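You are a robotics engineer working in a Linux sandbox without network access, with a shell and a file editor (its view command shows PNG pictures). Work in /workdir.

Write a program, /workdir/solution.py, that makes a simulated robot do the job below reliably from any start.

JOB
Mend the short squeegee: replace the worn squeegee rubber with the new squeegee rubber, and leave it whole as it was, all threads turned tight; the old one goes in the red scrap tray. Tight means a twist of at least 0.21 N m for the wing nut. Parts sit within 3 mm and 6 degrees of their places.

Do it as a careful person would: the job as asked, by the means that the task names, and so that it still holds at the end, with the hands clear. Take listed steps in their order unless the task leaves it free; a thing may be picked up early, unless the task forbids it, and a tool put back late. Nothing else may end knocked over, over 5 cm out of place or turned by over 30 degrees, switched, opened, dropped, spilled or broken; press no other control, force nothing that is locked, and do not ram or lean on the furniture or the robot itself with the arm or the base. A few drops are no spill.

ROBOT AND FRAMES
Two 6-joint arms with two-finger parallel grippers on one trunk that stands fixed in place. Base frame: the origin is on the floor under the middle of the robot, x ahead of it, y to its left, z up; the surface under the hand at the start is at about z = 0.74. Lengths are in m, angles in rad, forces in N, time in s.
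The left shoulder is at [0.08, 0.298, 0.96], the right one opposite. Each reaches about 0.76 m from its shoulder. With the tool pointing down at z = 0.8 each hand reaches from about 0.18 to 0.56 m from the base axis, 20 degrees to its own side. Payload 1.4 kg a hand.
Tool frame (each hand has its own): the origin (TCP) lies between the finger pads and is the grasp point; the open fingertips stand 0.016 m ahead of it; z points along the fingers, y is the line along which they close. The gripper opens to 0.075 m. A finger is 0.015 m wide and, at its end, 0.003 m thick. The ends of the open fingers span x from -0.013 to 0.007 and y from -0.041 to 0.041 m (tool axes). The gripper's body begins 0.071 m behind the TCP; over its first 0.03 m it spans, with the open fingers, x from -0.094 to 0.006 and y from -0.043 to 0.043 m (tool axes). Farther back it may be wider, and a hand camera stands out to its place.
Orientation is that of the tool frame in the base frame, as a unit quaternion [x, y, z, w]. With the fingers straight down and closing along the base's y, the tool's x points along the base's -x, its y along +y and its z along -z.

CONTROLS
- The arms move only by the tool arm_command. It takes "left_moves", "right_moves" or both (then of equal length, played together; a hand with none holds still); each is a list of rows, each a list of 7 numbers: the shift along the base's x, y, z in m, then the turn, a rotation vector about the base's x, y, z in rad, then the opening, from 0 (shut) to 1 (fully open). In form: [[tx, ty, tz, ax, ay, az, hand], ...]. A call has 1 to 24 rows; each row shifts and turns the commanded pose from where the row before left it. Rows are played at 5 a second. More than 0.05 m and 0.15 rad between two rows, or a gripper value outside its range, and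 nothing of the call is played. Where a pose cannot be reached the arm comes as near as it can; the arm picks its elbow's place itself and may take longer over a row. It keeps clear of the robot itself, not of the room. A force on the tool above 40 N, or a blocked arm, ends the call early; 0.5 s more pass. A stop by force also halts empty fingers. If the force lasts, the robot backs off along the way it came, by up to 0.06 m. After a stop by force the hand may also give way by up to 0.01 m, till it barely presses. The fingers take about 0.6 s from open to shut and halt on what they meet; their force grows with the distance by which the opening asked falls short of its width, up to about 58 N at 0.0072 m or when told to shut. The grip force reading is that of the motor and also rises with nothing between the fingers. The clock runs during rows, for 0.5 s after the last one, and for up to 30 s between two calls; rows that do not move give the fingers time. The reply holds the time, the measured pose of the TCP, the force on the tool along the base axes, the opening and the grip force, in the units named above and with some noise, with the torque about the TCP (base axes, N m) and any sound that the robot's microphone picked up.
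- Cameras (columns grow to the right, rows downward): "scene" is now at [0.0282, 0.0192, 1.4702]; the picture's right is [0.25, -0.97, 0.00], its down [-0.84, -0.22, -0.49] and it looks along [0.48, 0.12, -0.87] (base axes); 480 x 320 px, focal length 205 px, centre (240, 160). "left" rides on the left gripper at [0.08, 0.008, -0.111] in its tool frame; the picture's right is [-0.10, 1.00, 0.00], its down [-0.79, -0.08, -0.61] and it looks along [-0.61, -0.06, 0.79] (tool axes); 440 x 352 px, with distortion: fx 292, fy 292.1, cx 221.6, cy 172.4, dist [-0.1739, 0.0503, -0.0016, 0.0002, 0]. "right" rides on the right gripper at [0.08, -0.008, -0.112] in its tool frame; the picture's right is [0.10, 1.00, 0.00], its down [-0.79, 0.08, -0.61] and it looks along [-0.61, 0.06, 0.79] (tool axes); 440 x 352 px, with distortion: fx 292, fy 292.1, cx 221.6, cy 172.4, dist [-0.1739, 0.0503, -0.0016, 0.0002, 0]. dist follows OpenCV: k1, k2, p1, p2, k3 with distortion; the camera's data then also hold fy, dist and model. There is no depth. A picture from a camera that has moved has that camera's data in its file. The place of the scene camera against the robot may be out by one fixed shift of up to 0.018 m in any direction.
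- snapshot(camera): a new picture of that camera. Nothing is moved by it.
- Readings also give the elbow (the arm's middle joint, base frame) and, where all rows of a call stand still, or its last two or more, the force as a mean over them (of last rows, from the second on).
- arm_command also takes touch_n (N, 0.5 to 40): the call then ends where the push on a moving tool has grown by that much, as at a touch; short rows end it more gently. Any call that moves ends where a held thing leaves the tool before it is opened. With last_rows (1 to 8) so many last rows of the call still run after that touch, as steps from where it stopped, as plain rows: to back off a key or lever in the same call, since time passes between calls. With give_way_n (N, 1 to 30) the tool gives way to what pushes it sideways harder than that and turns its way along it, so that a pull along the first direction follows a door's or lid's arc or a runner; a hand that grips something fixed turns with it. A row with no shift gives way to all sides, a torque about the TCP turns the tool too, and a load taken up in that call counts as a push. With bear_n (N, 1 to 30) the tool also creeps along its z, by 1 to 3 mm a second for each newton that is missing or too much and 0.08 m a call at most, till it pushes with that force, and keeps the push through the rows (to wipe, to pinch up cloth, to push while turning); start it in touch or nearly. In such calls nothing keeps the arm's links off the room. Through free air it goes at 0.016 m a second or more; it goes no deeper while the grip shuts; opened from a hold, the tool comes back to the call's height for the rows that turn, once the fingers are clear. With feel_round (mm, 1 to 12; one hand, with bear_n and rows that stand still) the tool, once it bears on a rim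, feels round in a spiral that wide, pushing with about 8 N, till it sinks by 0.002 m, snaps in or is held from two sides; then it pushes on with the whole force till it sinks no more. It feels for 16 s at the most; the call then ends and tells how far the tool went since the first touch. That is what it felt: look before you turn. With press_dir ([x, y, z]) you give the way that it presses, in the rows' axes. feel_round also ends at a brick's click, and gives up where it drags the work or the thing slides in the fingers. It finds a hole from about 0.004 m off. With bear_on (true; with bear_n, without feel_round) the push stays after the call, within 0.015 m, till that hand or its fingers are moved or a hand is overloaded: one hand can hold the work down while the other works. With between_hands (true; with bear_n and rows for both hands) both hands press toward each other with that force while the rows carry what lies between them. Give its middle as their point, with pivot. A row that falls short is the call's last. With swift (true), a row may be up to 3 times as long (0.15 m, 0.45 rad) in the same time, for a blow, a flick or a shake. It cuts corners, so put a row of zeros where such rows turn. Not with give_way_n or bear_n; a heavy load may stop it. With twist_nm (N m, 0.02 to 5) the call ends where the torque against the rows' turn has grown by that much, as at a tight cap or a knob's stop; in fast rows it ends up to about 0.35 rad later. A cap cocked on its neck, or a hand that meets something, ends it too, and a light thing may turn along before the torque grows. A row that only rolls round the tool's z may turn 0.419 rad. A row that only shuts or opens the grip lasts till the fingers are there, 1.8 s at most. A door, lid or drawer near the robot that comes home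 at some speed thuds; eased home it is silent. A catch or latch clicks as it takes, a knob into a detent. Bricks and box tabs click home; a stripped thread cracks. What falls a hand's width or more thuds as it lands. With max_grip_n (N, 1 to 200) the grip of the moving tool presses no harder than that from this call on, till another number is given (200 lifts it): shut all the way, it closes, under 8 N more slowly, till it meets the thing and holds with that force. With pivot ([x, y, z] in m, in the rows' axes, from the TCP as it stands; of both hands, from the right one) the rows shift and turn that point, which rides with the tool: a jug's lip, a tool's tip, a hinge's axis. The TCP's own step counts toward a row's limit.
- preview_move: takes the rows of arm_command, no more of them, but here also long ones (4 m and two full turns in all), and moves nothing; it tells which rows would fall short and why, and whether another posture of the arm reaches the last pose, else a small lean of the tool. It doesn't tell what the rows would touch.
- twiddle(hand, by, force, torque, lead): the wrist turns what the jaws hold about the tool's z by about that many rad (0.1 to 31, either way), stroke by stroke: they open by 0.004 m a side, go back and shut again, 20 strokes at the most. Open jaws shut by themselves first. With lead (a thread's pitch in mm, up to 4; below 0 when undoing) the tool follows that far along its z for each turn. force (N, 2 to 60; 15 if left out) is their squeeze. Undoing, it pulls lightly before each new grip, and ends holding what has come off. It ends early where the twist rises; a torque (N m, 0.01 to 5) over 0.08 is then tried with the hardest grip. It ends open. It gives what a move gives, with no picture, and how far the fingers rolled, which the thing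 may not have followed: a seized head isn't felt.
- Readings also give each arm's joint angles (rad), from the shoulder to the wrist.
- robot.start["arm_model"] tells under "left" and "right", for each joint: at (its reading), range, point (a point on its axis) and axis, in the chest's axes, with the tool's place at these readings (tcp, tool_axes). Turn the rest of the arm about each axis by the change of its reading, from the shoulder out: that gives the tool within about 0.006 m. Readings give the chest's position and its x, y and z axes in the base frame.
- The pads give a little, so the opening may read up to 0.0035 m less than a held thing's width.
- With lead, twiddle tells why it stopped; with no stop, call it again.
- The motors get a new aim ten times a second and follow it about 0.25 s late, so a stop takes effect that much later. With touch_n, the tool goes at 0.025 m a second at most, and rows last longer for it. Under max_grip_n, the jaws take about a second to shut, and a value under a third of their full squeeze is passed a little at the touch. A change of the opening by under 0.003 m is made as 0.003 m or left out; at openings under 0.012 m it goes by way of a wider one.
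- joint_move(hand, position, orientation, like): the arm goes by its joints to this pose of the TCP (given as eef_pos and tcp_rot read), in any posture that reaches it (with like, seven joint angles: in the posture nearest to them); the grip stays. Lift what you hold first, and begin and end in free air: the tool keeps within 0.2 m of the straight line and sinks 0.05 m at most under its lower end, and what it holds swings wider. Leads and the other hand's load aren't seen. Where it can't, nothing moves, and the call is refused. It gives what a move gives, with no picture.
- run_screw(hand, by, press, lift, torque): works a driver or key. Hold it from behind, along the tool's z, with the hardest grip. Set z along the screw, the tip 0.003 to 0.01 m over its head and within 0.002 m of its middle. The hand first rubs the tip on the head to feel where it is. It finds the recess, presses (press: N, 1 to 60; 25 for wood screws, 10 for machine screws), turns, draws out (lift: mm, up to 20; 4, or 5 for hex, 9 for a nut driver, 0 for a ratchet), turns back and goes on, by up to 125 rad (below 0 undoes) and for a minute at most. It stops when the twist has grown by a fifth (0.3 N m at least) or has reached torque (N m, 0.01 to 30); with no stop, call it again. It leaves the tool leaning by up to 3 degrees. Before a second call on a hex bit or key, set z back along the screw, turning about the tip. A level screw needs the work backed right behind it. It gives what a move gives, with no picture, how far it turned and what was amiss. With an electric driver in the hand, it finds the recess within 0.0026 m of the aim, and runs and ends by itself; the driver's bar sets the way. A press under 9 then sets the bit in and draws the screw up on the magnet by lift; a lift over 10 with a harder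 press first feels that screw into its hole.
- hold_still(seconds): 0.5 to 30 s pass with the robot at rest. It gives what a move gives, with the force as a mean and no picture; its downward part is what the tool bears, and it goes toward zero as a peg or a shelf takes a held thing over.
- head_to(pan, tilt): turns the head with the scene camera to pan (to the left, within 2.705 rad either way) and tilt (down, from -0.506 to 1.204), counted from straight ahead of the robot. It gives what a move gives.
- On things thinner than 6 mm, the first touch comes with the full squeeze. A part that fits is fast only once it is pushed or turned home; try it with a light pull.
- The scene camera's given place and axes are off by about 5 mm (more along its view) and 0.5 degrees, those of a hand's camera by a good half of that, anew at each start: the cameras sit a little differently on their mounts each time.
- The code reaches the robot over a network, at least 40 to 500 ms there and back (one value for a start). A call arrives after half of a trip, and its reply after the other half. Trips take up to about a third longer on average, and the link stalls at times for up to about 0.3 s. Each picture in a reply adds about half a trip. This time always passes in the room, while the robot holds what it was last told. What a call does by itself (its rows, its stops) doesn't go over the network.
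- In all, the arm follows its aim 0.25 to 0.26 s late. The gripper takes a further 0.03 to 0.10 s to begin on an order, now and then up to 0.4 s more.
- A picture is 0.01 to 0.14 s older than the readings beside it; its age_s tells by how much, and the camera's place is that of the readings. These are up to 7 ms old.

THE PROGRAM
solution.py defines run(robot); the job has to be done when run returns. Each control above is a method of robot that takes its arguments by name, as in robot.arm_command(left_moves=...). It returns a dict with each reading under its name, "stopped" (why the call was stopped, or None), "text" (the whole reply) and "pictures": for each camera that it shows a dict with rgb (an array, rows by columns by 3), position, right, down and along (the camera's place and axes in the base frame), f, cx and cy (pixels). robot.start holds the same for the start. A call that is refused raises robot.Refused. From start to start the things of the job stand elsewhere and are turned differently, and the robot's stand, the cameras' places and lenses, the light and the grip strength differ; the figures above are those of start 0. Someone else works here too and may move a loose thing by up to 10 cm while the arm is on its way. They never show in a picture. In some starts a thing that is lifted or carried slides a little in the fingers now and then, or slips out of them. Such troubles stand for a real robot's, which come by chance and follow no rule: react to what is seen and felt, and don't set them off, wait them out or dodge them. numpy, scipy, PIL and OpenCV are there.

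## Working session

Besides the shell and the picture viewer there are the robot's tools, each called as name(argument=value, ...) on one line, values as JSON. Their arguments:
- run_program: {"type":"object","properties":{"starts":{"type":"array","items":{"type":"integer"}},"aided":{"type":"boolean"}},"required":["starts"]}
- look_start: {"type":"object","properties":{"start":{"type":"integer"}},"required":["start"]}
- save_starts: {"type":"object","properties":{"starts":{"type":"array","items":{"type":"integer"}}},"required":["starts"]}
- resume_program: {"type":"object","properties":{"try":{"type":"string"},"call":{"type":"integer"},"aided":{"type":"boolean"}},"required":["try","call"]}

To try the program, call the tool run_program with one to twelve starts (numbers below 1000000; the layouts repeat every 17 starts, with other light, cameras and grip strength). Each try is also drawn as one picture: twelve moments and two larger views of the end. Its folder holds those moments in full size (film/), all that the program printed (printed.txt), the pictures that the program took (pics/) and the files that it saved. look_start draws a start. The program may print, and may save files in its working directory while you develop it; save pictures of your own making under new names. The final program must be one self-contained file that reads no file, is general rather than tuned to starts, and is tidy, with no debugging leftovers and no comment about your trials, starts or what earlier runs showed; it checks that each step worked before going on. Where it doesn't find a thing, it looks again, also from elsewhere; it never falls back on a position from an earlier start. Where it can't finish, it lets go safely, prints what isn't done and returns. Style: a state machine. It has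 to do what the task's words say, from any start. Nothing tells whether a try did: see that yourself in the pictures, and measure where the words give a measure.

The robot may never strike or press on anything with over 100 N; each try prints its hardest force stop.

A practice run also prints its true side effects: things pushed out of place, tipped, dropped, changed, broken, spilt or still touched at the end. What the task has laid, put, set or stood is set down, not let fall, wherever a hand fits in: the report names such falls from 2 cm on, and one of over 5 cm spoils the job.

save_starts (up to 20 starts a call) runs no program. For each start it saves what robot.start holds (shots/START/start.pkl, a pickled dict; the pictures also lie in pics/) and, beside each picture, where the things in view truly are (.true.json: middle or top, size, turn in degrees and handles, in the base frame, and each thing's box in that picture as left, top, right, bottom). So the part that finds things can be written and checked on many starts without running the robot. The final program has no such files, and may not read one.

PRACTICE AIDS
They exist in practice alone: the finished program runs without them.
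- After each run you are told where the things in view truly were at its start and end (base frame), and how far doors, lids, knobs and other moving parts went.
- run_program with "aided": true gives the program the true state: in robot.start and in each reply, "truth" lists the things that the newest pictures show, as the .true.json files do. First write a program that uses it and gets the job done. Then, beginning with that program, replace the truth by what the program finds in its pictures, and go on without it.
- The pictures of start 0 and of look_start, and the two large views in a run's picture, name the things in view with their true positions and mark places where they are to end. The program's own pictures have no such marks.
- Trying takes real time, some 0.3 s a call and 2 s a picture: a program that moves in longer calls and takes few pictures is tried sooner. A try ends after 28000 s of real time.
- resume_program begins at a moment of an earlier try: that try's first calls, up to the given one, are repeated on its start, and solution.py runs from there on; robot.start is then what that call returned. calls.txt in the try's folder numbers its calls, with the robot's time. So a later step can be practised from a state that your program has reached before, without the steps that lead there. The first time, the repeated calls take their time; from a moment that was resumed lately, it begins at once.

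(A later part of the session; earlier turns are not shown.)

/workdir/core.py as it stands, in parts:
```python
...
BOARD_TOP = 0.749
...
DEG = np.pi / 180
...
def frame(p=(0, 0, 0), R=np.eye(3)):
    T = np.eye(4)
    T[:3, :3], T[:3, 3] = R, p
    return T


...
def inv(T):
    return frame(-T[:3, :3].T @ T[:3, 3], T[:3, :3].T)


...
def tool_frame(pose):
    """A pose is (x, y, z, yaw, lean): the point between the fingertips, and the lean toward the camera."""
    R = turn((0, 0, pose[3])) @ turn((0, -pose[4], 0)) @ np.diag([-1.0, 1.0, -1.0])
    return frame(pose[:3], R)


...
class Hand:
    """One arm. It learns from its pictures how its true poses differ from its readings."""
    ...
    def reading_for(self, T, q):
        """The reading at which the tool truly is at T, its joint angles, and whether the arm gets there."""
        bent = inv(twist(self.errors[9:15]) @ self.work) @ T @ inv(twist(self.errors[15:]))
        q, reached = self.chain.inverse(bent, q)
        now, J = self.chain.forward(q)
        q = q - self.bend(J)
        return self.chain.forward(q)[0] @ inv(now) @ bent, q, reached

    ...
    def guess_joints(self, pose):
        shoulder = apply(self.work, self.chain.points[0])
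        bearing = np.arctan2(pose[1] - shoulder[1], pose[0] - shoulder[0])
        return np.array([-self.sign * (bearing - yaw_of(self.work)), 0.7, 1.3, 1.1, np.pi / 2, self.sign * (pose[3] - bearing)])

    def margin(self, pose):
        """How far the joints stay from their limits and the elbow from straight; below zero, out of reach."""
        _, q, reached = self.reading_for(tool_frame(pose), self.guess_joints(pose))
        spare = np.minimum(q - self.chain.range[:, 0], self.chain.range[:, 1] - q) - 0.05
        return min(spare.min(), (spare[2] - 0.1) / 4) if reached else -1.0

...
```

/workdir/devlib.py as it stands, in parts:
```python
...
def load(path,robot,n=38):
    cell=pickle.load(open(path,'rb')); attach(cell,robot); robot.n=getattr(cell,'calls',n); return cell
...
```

View /workdir/my/m1.png

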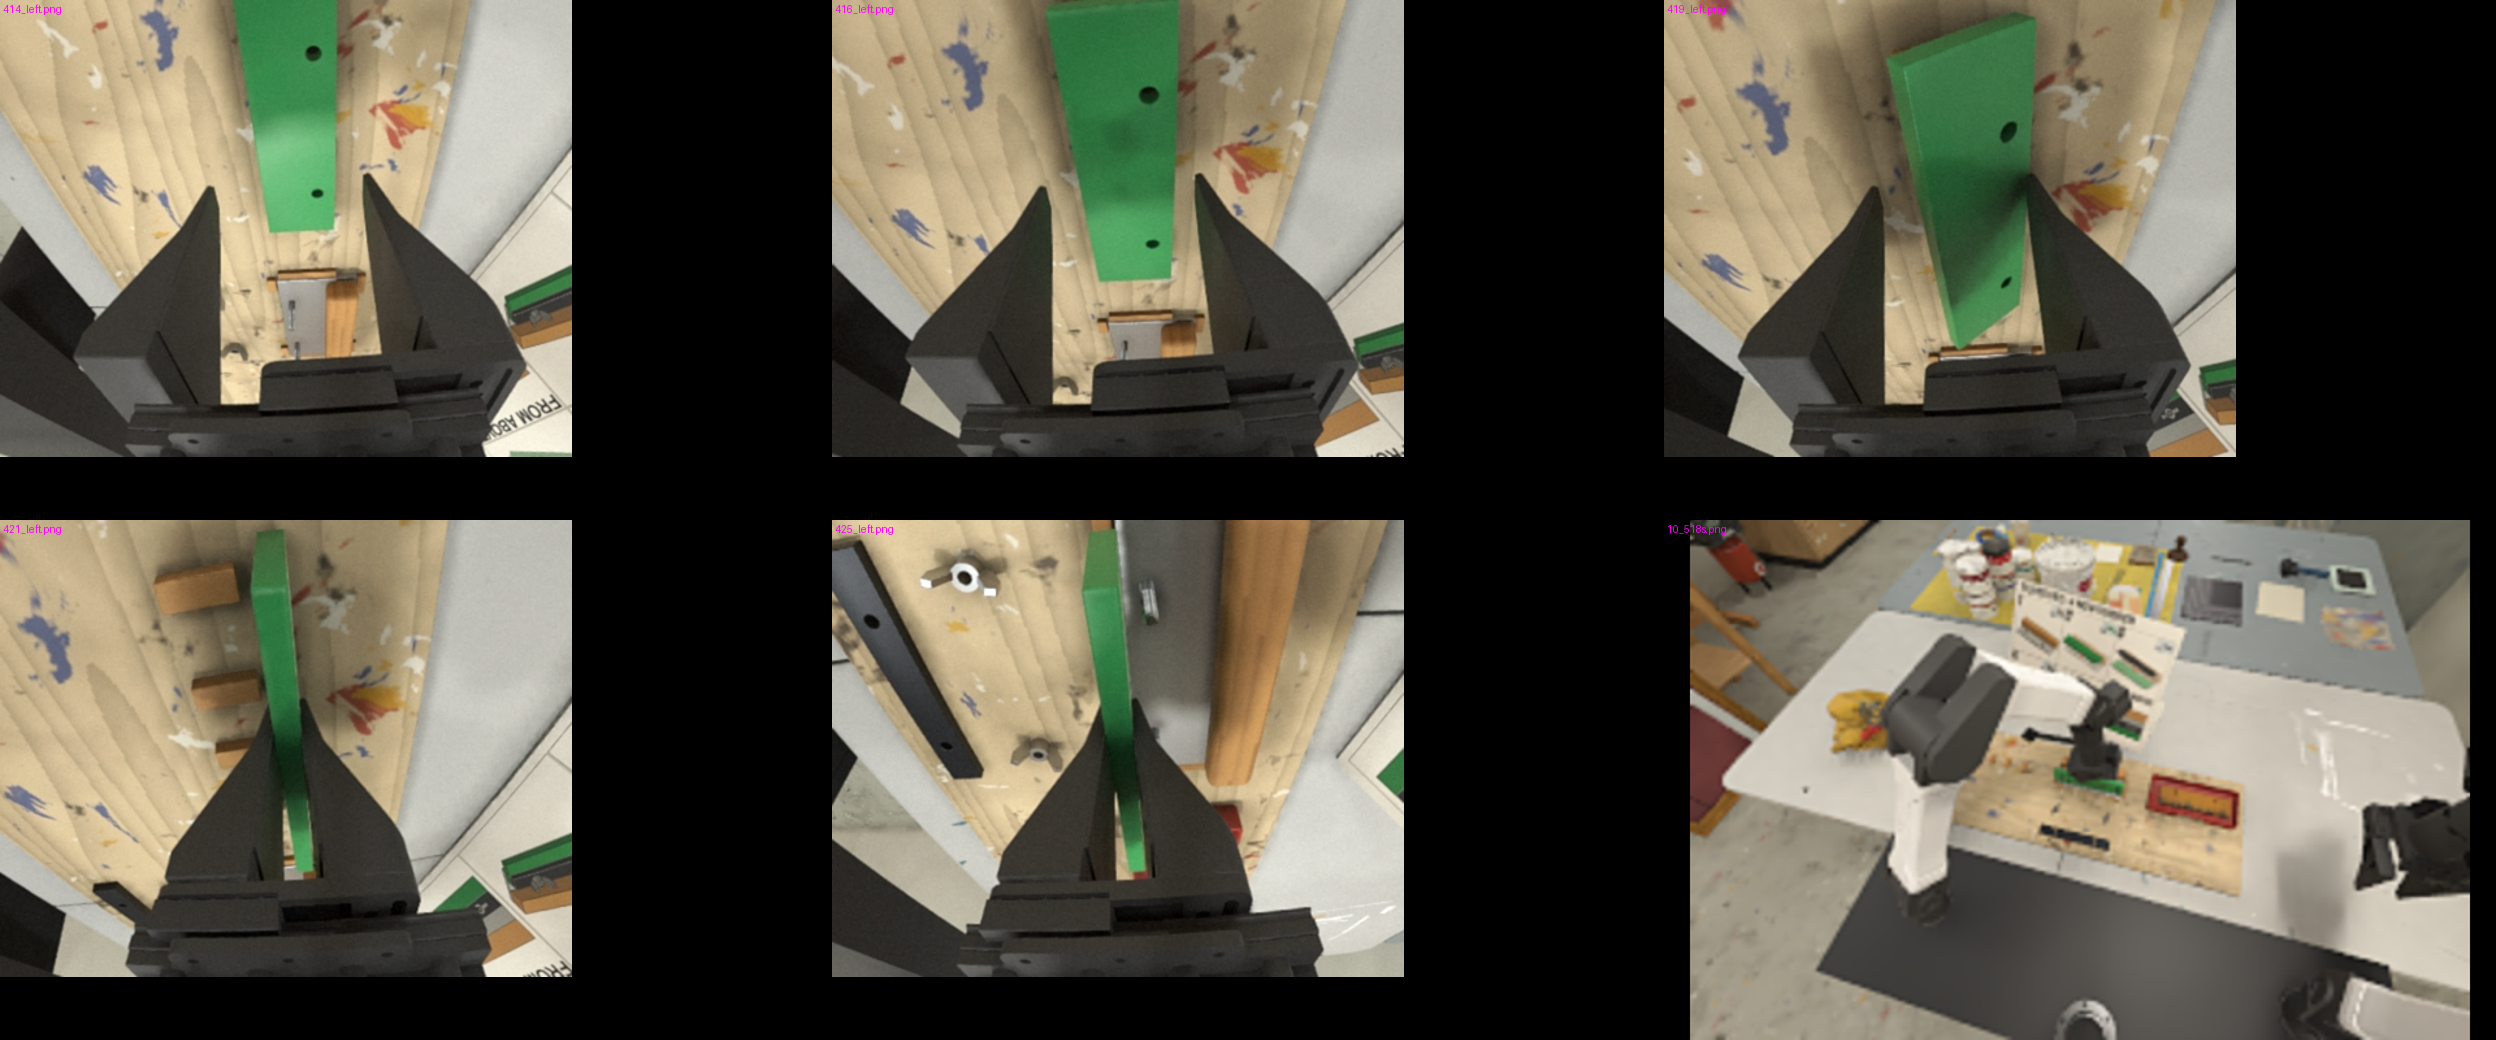

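```bash
cd /workdir && grep -l "aim" runs/*/dev.txt; for f in $(grep -l " aim " runs/*/dev.txt | head -2); do echo == $f; head -60 $f | cut -c1-220; done
```

```text
runs/008_start0/dev.txt
== runs/008_start0/dev.txt
arrive   aim [  0.0   0.0   0.0   0.0   0.0   0.0] read [ -0.0   7.4 -23.1  29.1  11.8  19.9] e [  0.1  -2.1  -2.6] F [ -4.1   2.3  -0.0]
zero     aim [  0.0  -0.0  -0.0   0.0   0.0   0.0] read [  0.1   7.8 -23.8  29.3  11.9  20.1] e [ -0.0  -2.0  -2.6] F [ -4.8   2.1  -0.0]
zero     aim [  0.0  -0.0  -0.0   0.0   0.0   0.0] read [  0.2   8.3 -24.5  29.5  11.9  20.2] e [ -0.1  -1.9  -2.6] F [ -4.3   2.0   0.2]
zero     aim [  0.0  -0.0  -0.0   0.0   0.0   0.0] read [  0.2   8.3 -24.5  29.5  11.9  20.2] e [ -0.1  -1.9  -2.6] F [ -3.9   1.8   0.4]
hold     aim [  0.0  -0.0  -0.0   0.0   0.0   0.0] read [  0.3   8.1 -24.2  27.5  11.2  20.5] e [ -0.5  -1.6  -2.6] F [ -2.7   1.3   0.5]
z+1      aim [ -0.0  -0.6  -0.8   1.4  -0.0  -0.0] read [  1.2   8.2 -23.8  27.2  11.1  18.5] e [ -0.4  -1.3  -2.1] F [  0.2   0.5   0.3]
z+1      aim [ -0.0  -1.3  -1.6   2.9  -0.0  -0.0] read [  1.3   7.9 -23.3  27.0  11.1  18.6] e [ -0.3  -1.3  -1.7] F [  0.2   0.2  -0.1]
z+1      aim [ -0.0  -1.9  -2.4   4.3  -0.0  -0.0] read [  0.3   9.2 -25.0  30.2   9.9  17.4] e [ -0.0  -1.6  -1.2] F [  2.9  -1.2   0.3]
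z+1      aim [ -0.0  -2.6  -3.2   5.8  -0.0  -0.0] read [  1.8   7.2 -22.8  27.0  11.2  19.1] e [ -0.1  -1.2  -1.0] F [  0.7  -0.1  -0.8]
z+1      aim [ -0.0  -3.2  -4.0   7.2  -0.0  -0.0] read [  1.8   7.2 -22.8  27.0  11.2  19.1] e [ -0.1  -1.2  -0.6] F [  0.2   0.1  -0.8]
z+1      aim [ -0.0  -3.9  -4.8   8.6  -0.0  -0.0] read [  1.5   6.8 -23.0  27.7  11.1  18.9] e [ -0.1  -1.3  -0.4] F [  2.8  -0.8  -0.7]
z+1      aim [ -0.1  -4.5  -5.6  10.1  -0.0  -0.1] read [  1.5   6.8 -23.0  27.7  11.1  18.9] e [ -0.1  -1.3   0.0] F [  2.9  -0.8  -0.5]
z+1      aim [ -0.1  -5.1  -6.4  11.5  -0.0  -0.1] read [  0.8   6.8 -24.0  28.7  11.1  18.1] e [ -0.3  -1.5   0.2] F [  1.0  -0.5  -2.1]
z-1      aim [ -0.1  -4.5  -5.6  10.1  -0.0  -0.1] read [  0.7   7.0 -24.6  29.3  11.1  18.0] e [ -0.4  -1.5  -0.3] F [  1.5  -0.3  -1.9]
z-1      aim [ -0.0  -3.9  -4.8   8.6  -0.0  -0.0] read [  0.7   7.2 -24.4  28.9  11.1  18.0] e [ -0.4  -1.5  -0.6] F [  1.4  -0.4  -1.2]
z-1      aim [ -0.0  -3.2  -4.0   7.2  -0.0  -0.0] read [  0.7   7.0 -24.6  29.3  11.1  18.0] e [ -0.4  -1.5  -1.1] F [  1.4  -0.5  -1.4]
z-1      aim [ -0.0  -2.6  -3.2   5.8  -0.0  -0.0] read [  0.6   7.3 -25.1  29.5  11.0  17.9] e [ -0.5  -1.5  -1.5] F [  1.2  -0.8  -1.3]
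z-1      aim [ -0.0  -1.9  -2.4   4.3  -0.0  -0.0] read [  0.7   7.2 -24.4  28.9  11.1  18.0] e [ -0.4  -1.5  -1.8] F [  1.1  -0.5  -0.2]
z-1      aim [ -0.0  -1.3  -1.6   2.9  -0.0  -0.0] read [  0.7   7.2 -24.4  28.9  11.1  18.0] e [ -0.4  -1.5  -2.2] F [  1.5  -0.7  -0.1]
z-1      aim [ -0.0  -0.6  -0.8   1.4  -0.0  -0.0] read [  2.2   7.5 -23.6  27.8  11.1  16.7] e [ -0.2  -1.0  -2.3] F [ -0.5   0.3   0.5]
z-1      aim [  0.0  -0.0   0.0   0.0   0.0   0.0] read [  2.3   7.6 -22.6  29.0  10.1  19.4] e [  0.7  -1.1  -2.4] F [  2.1  -0.4   0.7]
x+1      aim [ -0.5   1.3  -1.9   0.7  -0.0  -0.5] read [  2.5   7.7 -22.8  29.0  10.1  19.7] e [  1.1  -1.0  -2.4] F [ -1.8   1.0  -0.2]
x+1      aim [ -0.9   2.5  -3.8   1.4  -0.1  -0.9] read [  2.4   8.0 -23.3  29.2  10.1  19.6] e [  1.4  -1.0  -2.4] F [ -2.3   1.2  -0.2]
x+1      aim [ -1.4   3.8  -5.7   2.1  -0.1  -1.4] read [  2.6   8.3 -23.7  29.6  10.0  16.9] e [  1.7  -0.9  -2.4] F [ -2.1   0.9   0.2]
x+1      aim [ -1.8   5.0  -7.5   2.8  -0.1  -1.9] read [  0.9   8.2 -26.0  27.5  10.3  18.5] e [  0.6  -0.9  -3.0] F [ -4.6   2.0  -0.1]
x+1      aim [ -2.3   6.3  -9.4   3.5  -0.2  -2.3] read [  0.8   8.5 -26.4  27.6  10.3  18.4] e [  0.9  -0.9  -3.0] F [ -4.0   1.6  -0.0]
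x+1      aim [ -2.8   7.6 -11.3   4.2  -0.2  -2.8] read [  2.2  11.5 -29.6  27.7  10.3  18.3] e [  0.8  -0.1  -2.7] F [ -4.9   2.0   0.1]
x+1      aim [ -3.2   8.8 -13.2   4.9  -0.2  -3.2] read [  2.0  11.8 -30.1  27.8  10.3  18.2] e [  1.1  -0.1  -2.7] F [ -4.5   1.7   0.4]
x+1      aim [ -3.7  10.1 -15.1   5.6  -0.2  -3.7] read [  0.3  17.7 -37.7  27.9   9.6  18.0] e [ -0.5   0.2  -2.4] F [ -5.3   2.1  -0.1]
x-1      aim [ -3.2   8.8 -13.2   4.9  -0.2  -3.2] read [  0.2  18.0 -38.2  28.1   9.5  17.9] e [ -1.0   0.2  -2.4] F [ -4.7   1.5   0.1]
x-1      aim [ -2.8   7.6 -11.3   4.2  -0.2  -2.8] read [ -0.4  17.6 -36.3  28.7  10.2  17.1] e [ -0.9  -0.4  -2.1] F [  2.7  -1.3  -0.1]
x-1      aim [ -2.3   6.3  -9.4   3.5  -0.2  -2.3] read [  0.1  14.9 -28.4  26.0   9.1  17.4] e [  0.6  -0.8  -1.2] F [  3.6  -1.9  -0.2]
x-1      aim [ -1.8   5.0  -7.5   2.8  -0.1  -1.9] read [  0.1  14.9 -28.4  26.0   9.1  17.4] e [  0.2  -0.8  -1.2] F [  3.7  -1.6  -0.3]
x-1      aim [ -1.4   3.8  -5.7   2.1  -0.1  -1.4] read [ -0.1  16.6 -28.1  28.6   8.7  16.8] e [  0.6  -1.3  -0.5] F [  3.8  -1.8  -0.1]
x-1      aim [ -0.9   2.5  -3.8   1.4  -0.1  -0.9] read [  1.0  13.6 -22.7  27.9   9.6  17.7] e [  1.7  -1.6  -0.3] F [  4.2  -1.8  -1.3]
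x-1      aim [ -0.5   1.3  -1.9   0.7  -0.0  -0.5] read [  0.2  10.7 -21.0  29.2   9.5  16.9] e [  1.7  -2.1  -0.9] F [  5.0  -1.9  -1.0]
x-1      aim [  0.0  -0.0  -0.0   0.0   0.0   0.0] read [  1.2  10.4 -20.6  28.8   9.6  17.9] e [  1.5  -1.8  -0.9] F [  3.7  -1.8  -0.7]
y+1      aim [ -1.0  -0.5   0.8  -0.1  -0.1  -1.0] read [  1.2  10.4 -20.6  28.8   9.6  17.9] e [  1.5  -1.4  -0.9] F [  3.8  -1.5  -1.1]
y+1      aim [ -2.0  -1.1   1.6  -0.2  -0.1  -2.0] read [  1.2  10.4 -20.6  28.8   9.6  17.9] e [  1.5  -1.0  -0.9] F [  3.1  -1.1  -0.8]
y+1      aim [ -3.0  -1.6   2.4  -0.3  -0.2  -3.0] read [  0.1  10.7 -20.2  30.3  10.2  16.5] e [  1.7  -1.3  -0.7] F [  5.1  -2.3  -0.7]
y+1      aim [ -4.0  -2.1   3.2  -0.4  -0.3  -4.0] read [ -1.0   5.2 -14.5  28.4   9.4  15.7] e [  2.4  -1.5  -1.3] F [  4.8  -2.2  -1.0]
y+1      aim [ -5.0  -2.6   4.0  -0.5  -0.3  -5.0] read [ -1.4   6.0 -14.9  28.0   9.3  15.2] e [  2.2  -1.2  -1.1] F [ -0.1  -0.2  -1.5]
y+1      aim [ -6.0  -3.2   4.8  -0.6  -0.4  -6.0] read [ -3.1   6.4 -14.1  27.2   9.2  13.5] e [  2.0  -1.4  -0.8] F [  3.0  -1.6   0.2]
y+1      aim [ -6.9  -3.7   5.6  -0.7  -0.5  -7.0] read [ -3.4   6.2 -13.9  27.2   9.1  13.3] e [  2.0  -1.0  -0.8] F [  2.7  -1.6  -0.0]
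y+1      aim [ -7.9  -4.2   6.3  -0.8  -0.5  -8.0] read [ -3.4   6.2 -13.9  27.2   9.1  13.3] e [  2.0  -0.6  -0.8] F [  2.5  -1.9   0.0]
y-1      aim [ -6.9  -3.7   5.6  -0.7  -0.5  -7.0] read [ -4.9   5.9 -15.2  29.1   9.0  11.7] e [  1.7  -1.5  -1.2] F [  3.4  -1.7  -0.5]
y-1      aim [ -6.0  -3.2   4.8  -0.6  -0.4  -6.0] read [ -3.7   5.8 -15.0  28.8   9.1  12.9] e [  1.9  -1.6  -1.2] F [  3.9  -1.7  -0.6]
y-1      aim [ -5.0  -2.6   4.0  -0.5  -0.3  -5.0] read [ -3.6   5.3 -14.7  29.0   9.1  13.0] e [  2.0  -2.0  -1.3] F [  3.6  -1.8  -0.8]
y-1      aim [ -4.0  -2.1   3.2  -0.4  -0.3  -4.0] read [ -1.3   3.9 -13.6  24.7   9.4  11.5] e [  1.4  -1.2  -1.6] F [ -1.1   0.4  -0.6]
y-1      aim [ -3.0  -1.6   2.4  -0.3  -0.2  -3.0] read [ -0.3   5.6 -15.8  26.0   7.7  11.1] e [  1.5  -0.9  -1.5] F [ -1.4   0.9  -0.1]
y-1      aim [ -2.0  -1.1   1.6  -0.2  -0.1  -2.0] read [ -0.2   6.0 -16.5  26.2   7.7  11.2] e [  1.3  -1.3  -1.5] F [ -1.7   1.4  -0.5]
y-1      aim [ -1.0  -0.5   0.8  -0.1  -0.1  -1.0] read [ -0.3   6.2 -17.2  26.8   7.7  11.1] e [  1.2  -1.7  -1.6] F [ -2.1   1.0  -0.3]
y-1      aim [  0.0  -0.0  -0.0   0.0   0.0   0.0] read [  0.2   6.0 -18.2  27.9   7.7  11.6] e [  1.2  -1.9  -1.9] F [ -1.0   0.6  -0.7]
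jump     aim [  0.7  -1.8  -8.5  10.2   0.0   0.7] read [  3.8   5.7 -28.9  28.4  10.5  14.6] e [ -1.3  -0.1  -2.0] F [ -1.0   1.0  -0.5]
 dither  aim [  0.7  -1.8  -8.5  10.2   0.0   0.7] read [  2.3   4.8 -23.5  28.7  10.0  12.6] e [  0.2  -1.3  -1.0] F [ -2.8   0.9  -0.3]
jump     aim [  5.4   0.1 -17.8  16.7   0.4   5.5] read [  7.4   6.0 -33.6  31.6   8.1  12.8] e [ -1.0  -0.2  -1.6] F [ -3.2   1.6  -0.6]
 dither  aim [  5.4   0.1 -17.8  16.7   0.4   5.5] read [  5.7   3.9 -29.4  33.8   7.8  16.4] e [  0.6  -1.5  -1.3] F [ -2.4   1.2  -0.8]
jump     aim [ -9.7  16.0 -29.3  14.8  -0.6  -9.9] read [ -8.4  17.6 -41.5  35.5   9.3   9.0] e [  1.3  -1.7  -2.2] F [ -4.4   1.6   0.1]
 dither  aim [ -9.7  16.0 -29.3  14.8  -0.6  -9.9] read [ -6.9  21.3 -49.7  36.2   7.7   6.7] e [ -0.5   0.0  -2.8] F [  0.7   0.1   1.1]
jump     aim [  2.1   3.0 -10.5   7.1   0.1   2.2] read [  4.5  15.6 -28.6  32.8   7.5   9.8] e [  1.7  -1.2   0.5] F [  5.4  -1.5  -0.9]
```

```bash
cd /workdir && cat runs/012_start0/solution.py runs/013_start0/solution.py runs/014_start0/solution.py | head -150; cat runs/014_start0/dev.txt | cut -c1-200 | head -70
```

```text
import sys; sys.path.insert(0,'/workdir')
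from devlib import *
@guarded
def run(robot):
    c=load('/workdir/runs/011_start0/state.pkl',robot)
    h=c.hands[0]; E=nut_edges(); L=10*DEG
    v=c.look(h); B=frame((0,0.045,0))
    stud,f=match_edges([(v,stud_edges(v.eye-B[:3,3],BAR_TOP))],B,(.003,.003,0,0,0,0),(.0005,.0005,1,1,1,1)); log('stud',PP(stud),f)
    h.opening=0.03
    h.move((-0.075,0.06,0.05,-17*DEG,L),spin=0.3,rest=1); v=c.look(h)
    nut,f=match_edges([(v,E)],frame((-0.074,0.062,0)),(.006,.006,0,0,0,1.5),(.001,.001,1,1,1,.17)); log('nut',PP(nut),f)
    yaw=yaw_of(nut)
    v=servo(c,h,(*nut[:2,3],0.012,yaw,L),tries=1)
    h.move((*nut[:2,3],0.004,yaw,L),trim=h.trim+0.8*gap(tool_frame(h.pose),v.tool),rest=2)
    v=servo(c,h,h.pose,tries=3,first=False,gain=0.6,tol=0.001)
    h.jaws(0); show('shut',h); v=c.look(h)
    nut,f=match_edges([(v,E)],nut,(.003,.003,0,0,0,.3),(.001,.001,1,1,1,.1)); held=inv(v.tool)@nut; log('nut',PP(nut),f,'tool',PP(v.tool),things(robot,'nut'))
    h.move(h.shifted(z=0.045),(0,0.045,0.052,45*DEG,L),spin=0.2,rest=2)
    v=c.look(h); nut,f=match_edges([(v,E)],v.tool@held,(.003,.001,0,0,0,.2),(.0007,.0007,1,1,1,.1)); log('held change',PP(inv(v.tool@held)@nut),f,things(robot,'nut'))
    save(c,'above.pkl')
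    for z in (6,4,2.5,1.5,1.5,1.5,1.5,-2,-4,-6,-8,-9):
        nut=v.tool@held
        e=np.r_[stud[:2,3],STUD_TOP+z/1e3]-nut[:3,3]
        if z==1.5 and np.linalg.norm(e[:2])<0.0005 and abs(e[2])<0.001: continue
        h.move(h.shifted(*(e*(0.7,0.7,0.9))),rest=2); v=c.look(h)
        log(z,'nut',PP(v.tool@held)-np.r_[stud[:2,3]*1e3,37,0,0],'F',h.force,things(robot,'nut')[:1])
    save(c,'on.pkl')
    for s in range(4):
        h.move(h.shifted(yaw=-180*DEG,z=-0.0005),spin=0.3,rest=2); show('turned',h)
        v=c.look(h); log(s,'end',v and v.tool[:3,3]*1e3, things(robot,'nut','holder'))
        h.jaws(0.04)
        h.move(h.shifted(yaw=180*DEG),spin=0.3,rest=1)
        v=c.look(h); log(s,'back',v and v.tool[:3,3]*1e3,things(robot,'nut')[:1])
        h.jaws(0)
    save(c,'s4.pkl')
import sys; sys.path.insert(0,'/workdir')
from devlib import *
@guarded
def run(robot):
    c=load('/workdir/runs/012_start0/s4.pkl',robot)
    h=c.hands[0]
    for s in range(4,16):
        if s>=9: save(c,f's{s}.pkl')
        aim=h.pose.copy()
        why=h.move(h.shifted(yaw=-180*DEG,z=-0.0004),spin=0.14,rest=2,twist_nm=0.15); show('turned',h)
        if why: break
        h.jaws(0.04)
        h.move(h.shifted(yaw=180*DEG),spin=0.3,rest=1)
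        h.jaws(0); show('shut',h)
    log(h.reply['text'][:600])
    v=c.look(h); log(PP(v.tool),things(robot,'nut','holder'))
    h.move(h.pose,rest=2); show('zero',h)
    save(c,'stop.pkl')
    for k in range(24):
        why=h.move(h.shifted(yaw=-3*DEG),rest=2); show('cmd %.1f'%(h.pose[3]/DEG),h)
        if k%3==2: v=c.look(h); log(v and PP(v.tool),things(robot,'nut','holder'))
        if why or 'crack' in h.reply['text']: log(h.reply['text'][:300]); break
import sys; sys.path.insert(0,'/workdir')
from devlib import *
@guarded
def run(robot):
    c=load('/workdir/runs/013_start0/s9.pkl',robot)
    h=c.hands[0]; L=10*DEG
    h.jaws(0.04); h.trim=np.zeros(6)
    for s in range(5):
        v=servo(c,h,(0,0.045,0.028,45*DEG,L),tries=3,gain=0.7,tol=0.0012)
        h.jaws(0); show('shut',h); log(things(robot,'nut')[:1])
        save(c,f's{s}.pkl')
        tight=False
        for k in range(12):
            h.move(h.shifted(yaw=-15*DEG),rest=2)
            log('  cmd %.0f lag %.2f'%(h.pose[3]/DEG,gap(h.aim,h.read)[5]/DEG),'M',h.moment,'F',h.force,'w',h.width,h.believed()[:3,3]*1e3)
            if h.moment[2]>0.25: tight=True; break
        if tight: break
        h.jaws(0.04); h.move(h.shifted(yaw=180*DEG),spin=0.3)
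    v=c.look(h); log(v and PP(v.tool),things(robot,'nut','holder'))
    for k in range(30):
        why=h.move(h.shifted(yaw=-2*DEG),rest=2)
        log('  cmd %.0f lag %.2f'%(h.pose[3]/DEG,gap(h.aim,h.read)[5]/DEG),'M',h.moment,'F',h.force,'w',h.width,h.believed()[:3,3]*1e3)
        if k%3==2: v=c.look(h); log(v and PP(v.tool),things(robot,'nut','holder'))
        if why or 'crack' in h.reply['text']: log(extra(h.reply),why); break
  [275] servo err [-0.08  0.54 -0.95  0.44  0.2  -0.24] model [ 0.18  0.31 -1.19  0.    0.25  0.08] F [-1.6   0.92 -1.02] (132, np.float64(0.9428571428571428))
[276] shut t=412.6 bel [-0.44 44.55 30.26] yaw 45.3 F [-0.28  0.17 -0.27] M [ 0.01  0.05 -0.06] w 0.0112 58.0  
[('wing nut', [405, 156, 783], 61, 0)]
SAVED s0.pkl after call 276
  cmd 30 lag -1.60 M [0.06 0.05 0.08] F [-2.8   1.02  0.02] w 0.0111 [-0.42 44.19 30.71]
  cmd 15 lag -1.58 M [0.11 0.03 0.08] F [-2.51  0.47  0.02] w 0.0111 [-0.76 44.62 30.56]
  cmd 0 lag -1.66 M [-0.01 -0.05  0.11] F [-4.36  1.71 -0.08] w 0.0111 [-1.03 44.07 30.5 ]
  cmd -15 lag -1.45 M [0.2  0.11 0.06] F [-1.97  0.42 -0.16] w 0.0111 [-0.71 44.52 31.25]
  cmd -30 lag -1.44 M [0.14 0.01 0.09] F [-1.7   0.47 -0.18] w 0.0111 [-0.41 44.98 30.91]
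  cmd -45 lag -1.73 M [ 0.03 -0.05  0.1 ] F [-3.91  1.5   0.06] w 0.0111 [-0.55 45.38 30.53]
  cmd -60 lag -1.42 M [-0.08 -0.11  0.07] F [-5.5   2.76  0.28] w 0.0111 [-0.5  44.49 30.58]
  cmd -75 lag -1.78 M [-0.03  0.04  0.05] F [1.56 0.54 0.51] w 0.0111 [-0.61 44.58 29.62]
  cmd -90 lag -1.57 M [ 0.13 -0.05  0.09] F [-4.51  1.99  0.07] w 0.0111 [-0.09 45.24 30.4 ]
  cmd -105 lag -1.56 M [ 0.12 -0.12  0.07] F [-1.24  0.18  0.2 ] w 0.0111 [-0.12 45.22 29.79]
  cmd -120 lag -1.84 M [ 0.04 -0.02  0.03] F [-1.02  0.42  0.19] w 0.0111 [ 0.26 45.96 29.69]
  cmd -135 lag -1.60 M [ 0.03 -0.07  0.03] F [-1.53  0.88  0.19] w 0.0111 [ 0.11 46.13 30.15]
  [292] servo err [ 0.26  4.51  0.23  1.18 -0.04  0.07] model [-0.72 -1.23 -1.27 -0.2   0.32 -0.21] F [ 4.12 -2.3  -2.07] (127, np.float64(0.927007299270073))
  [294] servo err [-0.77  1.49  0.36  0.61  0.22 -0.17] model [-0.7  -1.32 -1.19 -0.15  0.23 -0.23] F [ 3.82 -1.83 -2.15] (129, np.float64(0.9280575539568345))
  [296] servo err [ 0.06 -0.04 -0.26  0.18 -0.09 -0.23] model [-0.57 -1.19 -1.27 -0.1   0.29 -0.2 ] F [ 0.37 -0.43 -1.38] (134, np.float64(0.950354609929078))
[297] shut t=441.3 bel [ 0.38 46.3  29.62] yaw 45.4 F [-0.11 -1.01 -0.3 ] M [-0.06 -0.03  0.  ] w 0.0112 58.1  
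[('wing nut', [405, 155, 782], -118, 0)]
SAVED s1.pkl after call 297
  cmd 30 lag -1.67 M [-0.02 -0.04  0.11] F [ 0.72 -0.83 -0.12] w 0.0112 [ 0.32 45.63 30.31]
  cmd 15 lag -1.57 M [0.05 0.03 0.09] F [ 2.16 -1.97  0.21] w 0.0111 [ 0.2  45.52 30.42]
  cmd 0 lag -1.64 M [0.07 0.05 0.07] F [-1.91 -0.19 -0.04] w 0.0111 [ 0.05 45.46 30.14]
  cmd -15 lag -1.65 M [0.06 0.02 0.11] F [-3.69  0.71 -0.1 ] w 0.0112 [-0.14 45.33 30.59]
  cmd -30 lag -1.66 M [-0.09 -0.09  0.08] F [-3.95  0.91  0.27] w 0.0112 [-0.01 45.31 30.43]
  cmd -45 lag -1.45 M [-0.13 -0.1   0.06] F [-5.3   2.16  0.02] w 0.0112 [-0.21 44.72 30.6 ]
  cmd -60 lag -1.24 M [-0.08 -0.07  0.06] F [-0.8  -0.09  0.05] w 0.0112 [-0.04 45.06 30.59]
  cmd -75 lag -1.59 M [-0.12 -0.12  0.07] F [-4.92  2.09  0.2 ] w 0.0112 [-0.17 44.96 30.32]
  cmd -90 lag -1.53 M [ 0.03 -0.06  0.03] F [-2.99  0.6  -0.05] w 0.0112 [ 0.1  45.73 30.1 ]
  cmd -105 lag -1.57 M [ 0.07 -0.04  0.04] F [-5.12  1.29 -0.12] w 0.0112 [-0.   45.49 29.99]
  cmd -120 lag -1.52 M [ 0.04 -0.01  0.08] F [-4.06  1.85  0.09] w 0.0112 [-0.02 45.5  30.2 ]
  cmd -135 lag -1.57 M [-0.17 -0.06  0.07] F [ 3.12 -1.43  0.08] w 0.0112 [-0.16 46.29 29.74]
  [313] servo err [ 0.47  1.92 -0.51  0.11 -0.08  0.19] model [-0.64 -1.3  -1.39 -0.07  0.26 -0.26] F [ 4.53 -2.11 -1.95] (134, np.float64(0.9436619718309859))
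  [315] servo err [ 0.3   0.41 -0.54  0.12 -0.11 -0.04] model [-0.63 -1.31 -1.17 -0.06  0.3  -0.24] F [ 2.98 -1.67 -1.85] (134, np.float64(0.9571428571428572))
[316] shut t=468.1 bel [ 0.5  46.37 29.94] yaw 45.4 F [-1.35 -0.27 -0.59] M [-0.07 -0.08 -0.02] w 0.0111 58.3  
[('wing nut', [405, 156, 782], 63, 0)]
SAVED s2.pkl after call 316
  cmd 30 lag -1.79 M [ 0.01 -0.05  0.07] F [ 2.55 -2.07  0.21] w 0.0111 [ 0.44 46.41 29.92]
  cmd 15 lag -1.77 M [0.04 0.04 0.04] F [-0.42 -1.2  -0.04] w 0.0111 [-0.08 46.09 30.33]
  cmd 0 lag -1.73 M [0.01 0.07 0.06] F [-2.02  0.2   0.23] w 0.0111 [ 0.22 45.67 30.84]
  cmd -15 lag -1.62 M [-0.13 -0.08  0.05] F [-1.28  0.   -0.09] w 0.0111 [ 0.19 45.83 30.59]
  cmd -30 lag -1.77 M [0.05 0.03 0.08] F [-0.66  0.    0.52] w 0.0111 [ 0.07 45.55 30.92]
  cmd -45 lag -1.47 M [-0.15 -0.18  0.11] F [-5.25  2.16  0.49] w 0.0111 [-0.18 45.47 31.  ]
  cmd -60 lag -1.50 M [-0.15 -0.12  0.09] F [-4.73  1.17 -0.18] w 0.0111 [-0.01 45.21 31.43]
  cmd -75 lag -1.44 M [-0.02  0.    0.05] F [-0.58  0.02  0.34] w 0.0111 [-0.29 45.8  29.78]
  cmd -90 lag -1.38 M [ 0.01 -0.03  0.09] F [-4.87  1.59 -0.1 ] w 0.0111 [-0.24 46.18 30.29]
  cmd -105 lag -1.54 M [ 0.01 -0.07  0.09] F [-4.04  1.45  0.02] w 0.0111 [-0.03 46.54 30.23]
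  cmd -120 lag -1.54 M [-0.01 -0.03  0.07] F [-3.07  0.57  0.13] w 0.0111 [ 0.15 47.32 29.84]
  cmd -135 lag -1.42 M [-0.03 -0.05  0.08] F [-1.    0.35 -0.54] w 0.0111 [-0.3  47.18 29.58]
  [332] servo err [ 1.05 -0.64 -0.24 -0.1  -0.11  0.  ] model [-0.64 -1.41 -1.12 -0.03  0.21 -0.31] F [-1.59  0.42 -1.51] (140, np.float64(0.9523809523809523))
  [334] servo err [ 0.1  -0.25 -1.24 -0.05 -0.05 -0.07] model [-0.54 -0.96 -1.11 -0.13  0.27 -0.23] F [-1.82  0.63 -1.28] (139, np.float64(0.972027972027972))
  [336] servo err [-1.    0.03 -1.81 -0.02  0.15 -0.1 ] model [-0.31 -0.75 -0.83  0.    0.26 -0.17] F [-3.19  1.31 -0.17] (128, np.float64(0.927536231884058))
[337] shut t=496.9 bel [ 0.95 46.77 30.29] yaw 45.3 F [-1.45  0.64  0.55] M [-0.05 -0.02 -0.08] w 0.0111 57.9  
[('wing nut', [405, 156, 781], -117, 0)]
SAVED s3.pkl after call 337
  cmd 30 lag -2.08 M [ 0.05 -0.07  0.11] F [-4.57  0.89  0.8 ] w 0.0111 [ 0.95 46.17 30.45]
  cmd 15 lag -2.74 M [-0.01 -0.13  0.28] F [-2.71 -0.64  1.28] w 0.0111 [ 0.94 45.78 30.33]
[   0.53   45.58   30.03 -162.22    9.62] [('wing nut', [405, 156, 781], -144, 0), ('wing nut', [405, 66, 781], -90, 0), ('squeegee ', [429, 110, 767], -90, 0)]
  cmd 13 lag -2.78 M [ 0.04 -0.17  0.27] F [ 1.28 -1.84  2.72] w 0.0111 [ 0.95 45.69 30.41]
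  cmd 11 lag -2.80 M [ 0.03 -0.16  0.28] F [ 0.99 -1.73  2.09] w 0.0111 [ 0.86 45.44 30.33]
  cmd 9 lag -2.96 M [ 0.01 -0.2   0.34] F [ 1.13 -1.61  1.94] w 0.0111 [ 0.8  45.34 30.33]
[   0.47   45.56   29.99 -168.      9.54] [('wing nut', [405, 156, 781], -149, 0), ('wing nut', [405, 66, 781], -90, 0), ('squeegee ', [429, 110, 767], -90, 0)]
  cmd 7 lag -3.00 M [-0.07 -0.15  0.32] F [-1.62 -0.07  1.19] w 0.0111 [ 0.43 44.7  30.65]
  cmd 5 lag -3.29 M [-0.12 -0.13  0.37] F [-2.2   0.77  1.38] w 0.0111 [ 0.35 44.47 30.67]
  cmd 3 lag -3.56 M [-0.09 -0.13  0.4 ] F [ 0.89 -0.86  1.32] w 0.0111 [ 0.32 44.64 30.67]
[   0.48   45.54   29.98 -173.25    9.52] [('wing nut', [405, 156, 781], -154, 0), ('wing nut', [405, 66, 781], -90, 0), ('squeegee ', [429, 110, 767], -90, 0)]
  cmd 1 lag -3.40 M [-0.29 -0.04  0.39] F [-4.71  3.05  0.78] w 0.0111 [ 0.34 44.39 30.6 ]
  cmd -1 lag -3.54 M [-0.11 -0.16  0.43] F [-1.37 -0.61  0.61] w 0.0111 [ 0.57 45.44 30.54]
```

```bash
cd /workdir && ls shots | head -30; cat > t_reach.py <<'E'
import pickle,numpy as np
from core import *
np.set_printoptions(precision=2,suppress=True,linewidth=200)
class R: pass
r=R(); r.start=pickle.load(open('shots/0/start.pkl','rb'))
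hs=[Hand(r,'left'),Hand(r,'right')]
for S in [(0.405,0.11),(0.355,0.06),(0.455,0.01),(0.455,-0.09),(0.455,0.06),(0.505,0.06),(0.455,-0.04)]:
    print('== S',S)
    for h in hs: h.work=inv(frame((*S,BOARD_TOP)))
    for h in hs:
        s=h.sign
        for y in (0.045,-0.045):
            best=[]
            for a in (-150,-135,-120,-105,-90):
                best.append(min(h.margin((0,y,z,s*(a+k)*DEG,10*DEG)) for k in (0,90,180) for z in (0.028,0.06)))
            print(h.side,'nut',y,np.array(best),'park',np.array([h.margin((-0.075,y/0.045*0.06,0.004,s*a*DEG,10*DEG)) for a in (-90,0)]))
        for name,pl in (('old',[(-0.0115,0),(0.02,-0.24)]),('new',[(-0.0115,0),(0.014,0.235)]),('bar',[(0,0),(-0.13,0)])):
            print(h.side,name,np.array([min(h.margin((x,y+s*o,z,-s*90*DEG,l*DEG)) for x,y in pl for z in (0.01,0.06)) for l,o in ((10,0.018),(18,0.018),(25,0.018),(18,0.035),(25,0.035))]))
E
python3 t_reach.py
```

```text
0
1
10
11
12
13
14
15
16
2
3
4
5
6
7
8
9
== S (0.405, 0.11)
left nut 0.045 [-0.19  0.08  0.27  0.27  0.06] park [0.17 0.17]
left nut -0.045 [ 0.01  0.28  0.33  0.12 -0.14] park [0.25 0.25]
left old [-1.    0.06  0.17  0.13  0.2 ]
left new [0.25 0.22 0.14 0.17 0.09]
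left bar [0.15 0.12 0.1  0.11 0.1 ]
right nut 0.045 [-1. -1. -1. -1. -1.] park [-1. -1.]
right nut -0.045 [ 0.16  0.16  0.16 -0.1  -0.37] park [0.32 0.32]
right old [0.11 0.21 0.26 0.23 0.26]
right new [-1. -1. -1. -1. -1.]
right bar [0.07 0.18 0.24 0.22 0.26]
== S (0.355, 0.06)
left nut 0.045 [-0.    0.24  0.24  0.14 -0.12] park [0.15 0.15]
left nut -0.045 [ 0.18  0.32  0.22 -0.05 -0.32] park [0.26 0.26]
left old [-1.   -1.    0.16  0.11  0.19]
left new [0.18 0.19 0.2  0.19 0.19]
left bar [0.15 0.12 0.09 0.1  0.08]
right nut 0.045 [ 0.16  0.16  0.04 -0.23 -0.5 ] park [0.26 0.26]
right nut -0.045 [ 0.23  0.31  0.17 -0.1  -0.37] park [0.26 0.26]
right old [0.21 0.2  0.19 0.19 0.19]
right new [-1. -1. -1. -1. -1.]
right bar [0.27 0.23 0.19 0.21 0.18]
== S (0.455, 0.01)
left nut 0.045 [-0.04  0.23  0.25  0.17 -0.1 ] park [0.29 0.29]
left nut -0.045 [ 0.04  0.09  0.07  0.01 -0.25] park [0.26 0.26]
left old [-1. -1. -1. -1. -1.]
left new [0.24 0.28 0.31 0.3  0.32]
left bar [0.22 0.24 0.21 0.22 0.2 ]
right nut 0.045 [-1. -1. -1. -1. -1.] park [0.22 0.22]
right nut -0.045 [-0.    0.23  0.23  0.13 -0.14] park [0.31 0.31]
right old [0.22 0.26 0.3  0.28 0.31]
right new [-1. -1. -1. -1. -1.]
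right bar [0.19 0.24 0.23 0.24 0.21]
== S (0.455, -0.09)
left nut 0.045 [-1. -1. -1. -1. -1.] park [0.29 0.29]
left nut -0.045 [-1. -1. -1. -1. -1.] park [-1. -1.]
left old [-1. -1. -1. -1. -1.]
left new [-1.    0.14  0.21  0.18  0.23]
left bar [-1.    0.1   0.18  0.15  0.21]
right nut 0.045 [-0.02  0.24  0.24  0.15 -0.12] park [0.33 0.33]
right nut -0.045 [-0.2   0.07  0.32  0.32  0.06] park [0.24 0.24]
right old [0.32 0.28 0.22 0.24 0.17]
right new [-1. -1. -1. -1. -1.]
right bar [0.21 0.18 0.16 0.17 0.15]
== S (0.455, 0.06)
left nut 0.045 [-0.13  0.13  0.3   0.27 -0.  ] park [0.25 0.25]
left nut -0.045 [ 0.03  0.2   0.2   0.09 -0.17] park [0.32 0.32]
left old [-1. -1. -1. -1. -1.]
left new [0.3  0.32 0.3  0.32 0.26]
left bar [0.23 0.2  0.18 0.19 0.17]
right nut 0.045 [-1. -1. -1. -1. -1.] park [0.09 0.09]
right nut -0.045 [ 0.08  0.15  0.15  0.04 -0.22] park [0.32 0.32]
right old [0.12 0.2  0.25 0.22 0.27]
right new [-1. -1. -1. -1. -1.]
right bar [0.07 0.17 0.23 0.2  0.25]
== S (0.505, 0.06)
left nut 0.045 [-0.18  0.08  0.21  0.21  0.04] park [0.32 0.31]
left nut -0.045 [-1. -1. -1. -1. -1.] park [0.25 0.25]
left old [-1. -1. -1. -1. -1.]
left new [0.2  0.24 0.25 0.26 0.25]
left bar [0.18 0.22 0.23 0.23 0.22]
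right nut 0.045 [-1. -1. -1. -1. -1.] park [-1. -1.]
right nut -0.045 [-1. -1. -1. -1. -1.] park [0.25 0.25]
right old [-1.   -1.    0.13  0.08  0.16]
right new [-1. -1. -1. -1. -1.]
right bar [-1.   -1.    0.08 -1.    0.13]
== S (0.455, -0.04)
left nut 0.045 [ 0.05  0.19  0.19  0.08 -0.19] park [0.34 0.34]
left nut -0.045 [-1. -1. -1. -1. -1.] park [0.16 0.16]
left old [-1. -1. -1. -1. -1.]
left new [0.17 0.23 0.27 0.25 0.29]
left bar [0.14 0.21 0.25 0.23 0.24]
right nut 0.045 [ 0.07  0.17  0.17  0.06 -0.21] park [0.3 0.3]
right nut -0.045 [-0.09  0.17  0.28  0.22 -0.04] park [0.27 0.27]
right old [0.28 0.31 0.33 0.32 0.3 ]
right new [-1. -1. -1. -1. -1.]
right bar [0.24 0.21 0.19 0.2  0.18]
```

```bash
cd /workdir && cat > t_reach2.py <<'E'
import pickle,numpy as np
from core import *
np.set_printoptions(precision=3,suppress=True,linewidth=200)
class R: pass
r=R(); r.start=pickle.load(open('shots/9/start.pkl','rb'))
h=Hand(r,'left')
print(h.chain.range.T); print(h.chain.points); print(h.chain.at, h.chain.tool)
for d in (0.47,0.49,0.5,0.505,0.51,0.515,0.52):
    h.work=inv(frame((0.08+d*0.83,0.298-d*0.558,BOARD_TOP)))
    out=[]
    for lean in (7,10,13):
      for z in (0.028,0.06):
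        for a in (-125,-35,55):
            p=(0,0,z,a*DEG,lean*DEG)
            _,q,ok=h.reading_for(tool_frame(p),h.guess_joints(p)); out.append(q[2] if ok else -1)
    print(d,np.array(out))
E
python3 t_reach2.py; python3 - <<'E'
import json,glob
for k in (9,0):
    for f in glob.glob(f'/workdir/shots/{k}/pics/*scene*.true.json')+glob.glob(f'/workdir/shots/{k}/*scene*.true.json'):
        d=json.load(open(f))
        for t in (d if isinstance(d,list) else d.get('things',d)): print(k,t)
E
```

```text
[[-2.583 -1.536  0.035 -1.536  0.035 -2.059]
 [ 3.019  2.059  3.054  1.536  3.107  2.059]]
[[0.06  0.3   0.919]
 [0.079 0.294 0.96 ]
 [0.143 0.275 1.215]
 [0.384 0.201 1.212]
 [0.421 0.19  1.137]
 [0.383 0.201 1.102]]
[0.296 0.254 1.571 1.323 1.562 0.288] [[-1.     0.009 -0.009  0.338]
 [ 0.009  1.    -0.007  0.2  ]
 [ 0.009 -0.007 -1.     0.956]
 [ 0.     0.     0.     1.   ]]
0.47 [1.055 0.922 1.046 0.992 0.847 0.982 1.051 1.063 1.052 0.987 1.    0.988 1.044 1.185 1.056 0.979 1.129 0.991]
0.49 [0.834 0.633 0.821 0.747 0.491 0.733 0.828 0.844 0.829 0.74  0.76  0.741 0.819 1.    0.834 0.729 0.933 0.747]
0.5 [ 0.684  0.259  0.667  0.563 -1.     0.541  0.676  0.698  0.678  0.552  0.582  0.554  0.664  0.889  0.684  0.535  0.811  0.562]
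0.505 [ 0.586 -1.     0.565  0.409 -1.     0.361  0.577  0.603  0.579  0.386  0.442  0.391  0.561  0.826  0.587  0.345  0.74   0.407]
0.51 [ 0.447 -1.     0.409 -1.    -1.    -1.     0.43   0.475  0.434 -1.    -1.    -1.     0.401  0.756  0.448 -1.     0.656 -1.   ]
0.515 [-1.    -1.    -1.    -1.    -1.    -1.    -1.    -1.    -1.    -1.    -1.    -1.    -1.     0.674 -1.    -1.     0.552 -1.   ]
0.52 [-1.    -1.    -1.    -1.    -1.    -1.    -1.    -1.    -1.    -1.    -1.    -1.    -1.     0.574 -1.    -1.     0.385 -1.   ]
9 {'name': 'new squeegee rubber', 'centre': [0.519, 0.295, 0.761], 'size': [0.16, 0.045, 0.009], 'yaw': -90.0, 'tilt': 0, 'foot_top_z': [0.757, 0.766], 'box': [144, 151, 178, 163]}
9 {'name': 'clamp bar', 'centre': [0.505, 0.06, 0.768], 'size': [0.16, 0.022, 0.008], 'yaw': -90.0, 'tilt': 0, 'foot_top_z': [0.764, 0.772], 'box': [195, 152, 231, 160]}
9 {'name': 'wing nut', 'centre': [0.505, 0.105, 0.781], 'size': [0.032, 0.013, 0.019], 'yaw': -90.0, 'tilt': 0, 'foot_top_z': [0.772, 0.791]}
9 {'name': 'wing nut', 'centre': [0.505, 0.015, 0.781], 'size': [0.032, 0.013, 0.019], 'yaw': -90.0, 'tilt': 0, 'foot_top_z': [0.772, 0.791]}
9 {'name': 'worn squeegee rubber', 'centre': [0.493, 0.06, 0.759], 'size': [0.16, 0.045, 0.009], 'yaw': -90.0, 'tilt': 0, 'foot_top_z': [0.755, 0.764], 'box': [195, 158, 232, 166]}
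9 {'name': 'red scrap tray', 'top': [0.525, -0.18, 0.753], 'size': [0.192, 0.082], 'yaw': -90.0}
9 {'name': 'squeegee work board', 'centre': [0.475, 0.06, 0.748], 'size': [0.72, 0.27, 0.017], 'yaw': -90.0, 'tilt': 0, 'foot_top_z': [0.74, 0.757], 'box': [116, 134, 315, 204]}
9 {'name': 'squeegee holder', 'centre': [0.529, 0.06, 0.767], 'size': [0.16, 0.07, 0.036], 'yaw': -90.0, 'tilt': 0, 'foot_top_z': [0.749, 0.785], 'box': [196, 142, 231, 155]}
9 {'name': 'red scrap tray', 'centre': [0.525, -0.18, 0.761], 'size': [0.2, 0.09, 0.024], 'yaw': -90.0, 'tilt': 0, 'foot_top_z': [0.749, 0.773], 'box': [270, 137, 302, 159]}
9 {'name': 'squeegee leaflet', 'centre': [0.742, 0.109, 0.873], 'size': [0.42, 0.193, 0.265], 'yaw': -94.0, 'tilt': 0, 'foot_top_z': [0.74, 1.005], 'box': [140, 56, 253, 133]}
0 {'name': 'new squeegee rubber', 'centre': [0.419, 0.345, 0.761], 'size': [0.16, 0.045, 0.009], 'yaw': -90.0, 'tilt': 0, 'foot_top_z': [0.757, 0.766], 'box': [170, 138, 211, 157]}
0 {'name': 'clamp bar', 'centre': [0.405, 0.11, 0.768], 'size': [0.16, 0.022, 0.008], 'yaw': -90.0, 'tilt': 0, 'foot_top_z': [0.764, 0.772], 'box': [225, 155, 267, 170]}
0 {'name': 'wing nut', 'centre': [0.405, 0.155, 0.781], 'size': [0.032, 0.013, 0.019], 'yaw': -90.0, 'tilt': 0, 'foot_top_z': [0.772, 0.791]}
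0 {'name': 'wing nut', 'centre': [0.405, 0.065, 0.781], 'size': [0.032, 0.013, 0.019], 'yaw': -90.0, 'tilt': 0, 'foot_top_z': [0.772, 0.791]}
0 {'name': 'worn squeegee rubber', 'centre': [0.393, 0.11, 0.759], 'size': [0.16, 0.045, 0.009], 'yaw': -90.0, 'tilt': 0, 'foot_top_z': [0.755, 0.764], 'box': [223, 161, 265, 176]}
0 {'name': 'red scrap tray', 'top': [0.425, -0.13, 0.753], 'size': [0.192, 0.082], 'yaw': -90.0}
0 {'name': 'red scrap tray', 'centre': [0.425, -0.13, 0.761], 'size': [0.2, 0.09, 0.024], 'yaw': -90.0, 'tilt': 0, 'foot_top_z': [0.749, 0.773], 'box': [283, 157, 338, 191]}
0 {'name': 'squeegee work board', 'centre': [0.375, 0.11, 0.748], 'size': [0.72, 0.27, 0.017], 'yaw': -90.0, 'tilt': 0, 'foot_top_z': [0.74, 0.757], 'box': [143, 127, 341, 232]}
0 {'name': 'squeegee holder', 'centre': [0.429, 0.11, 0.767], 'size': [0.16, 0.07, 0.036], 'yaw': -90.0, 'tilt': 0, 'foot_top_z': [0.749, 0.785], 'box': [228, 145, 269, 164]}
0 {'name': 'squeegee leaflet', 'centre': [0.679, 0.192, 0.873], 'size': [0.42, 0.193, 0.265], 'yaw': -103.0, 'tilt': 0, 'foot_top_z': [0.74, 1.005], 'box': [194, 36, 306, 143]}
```

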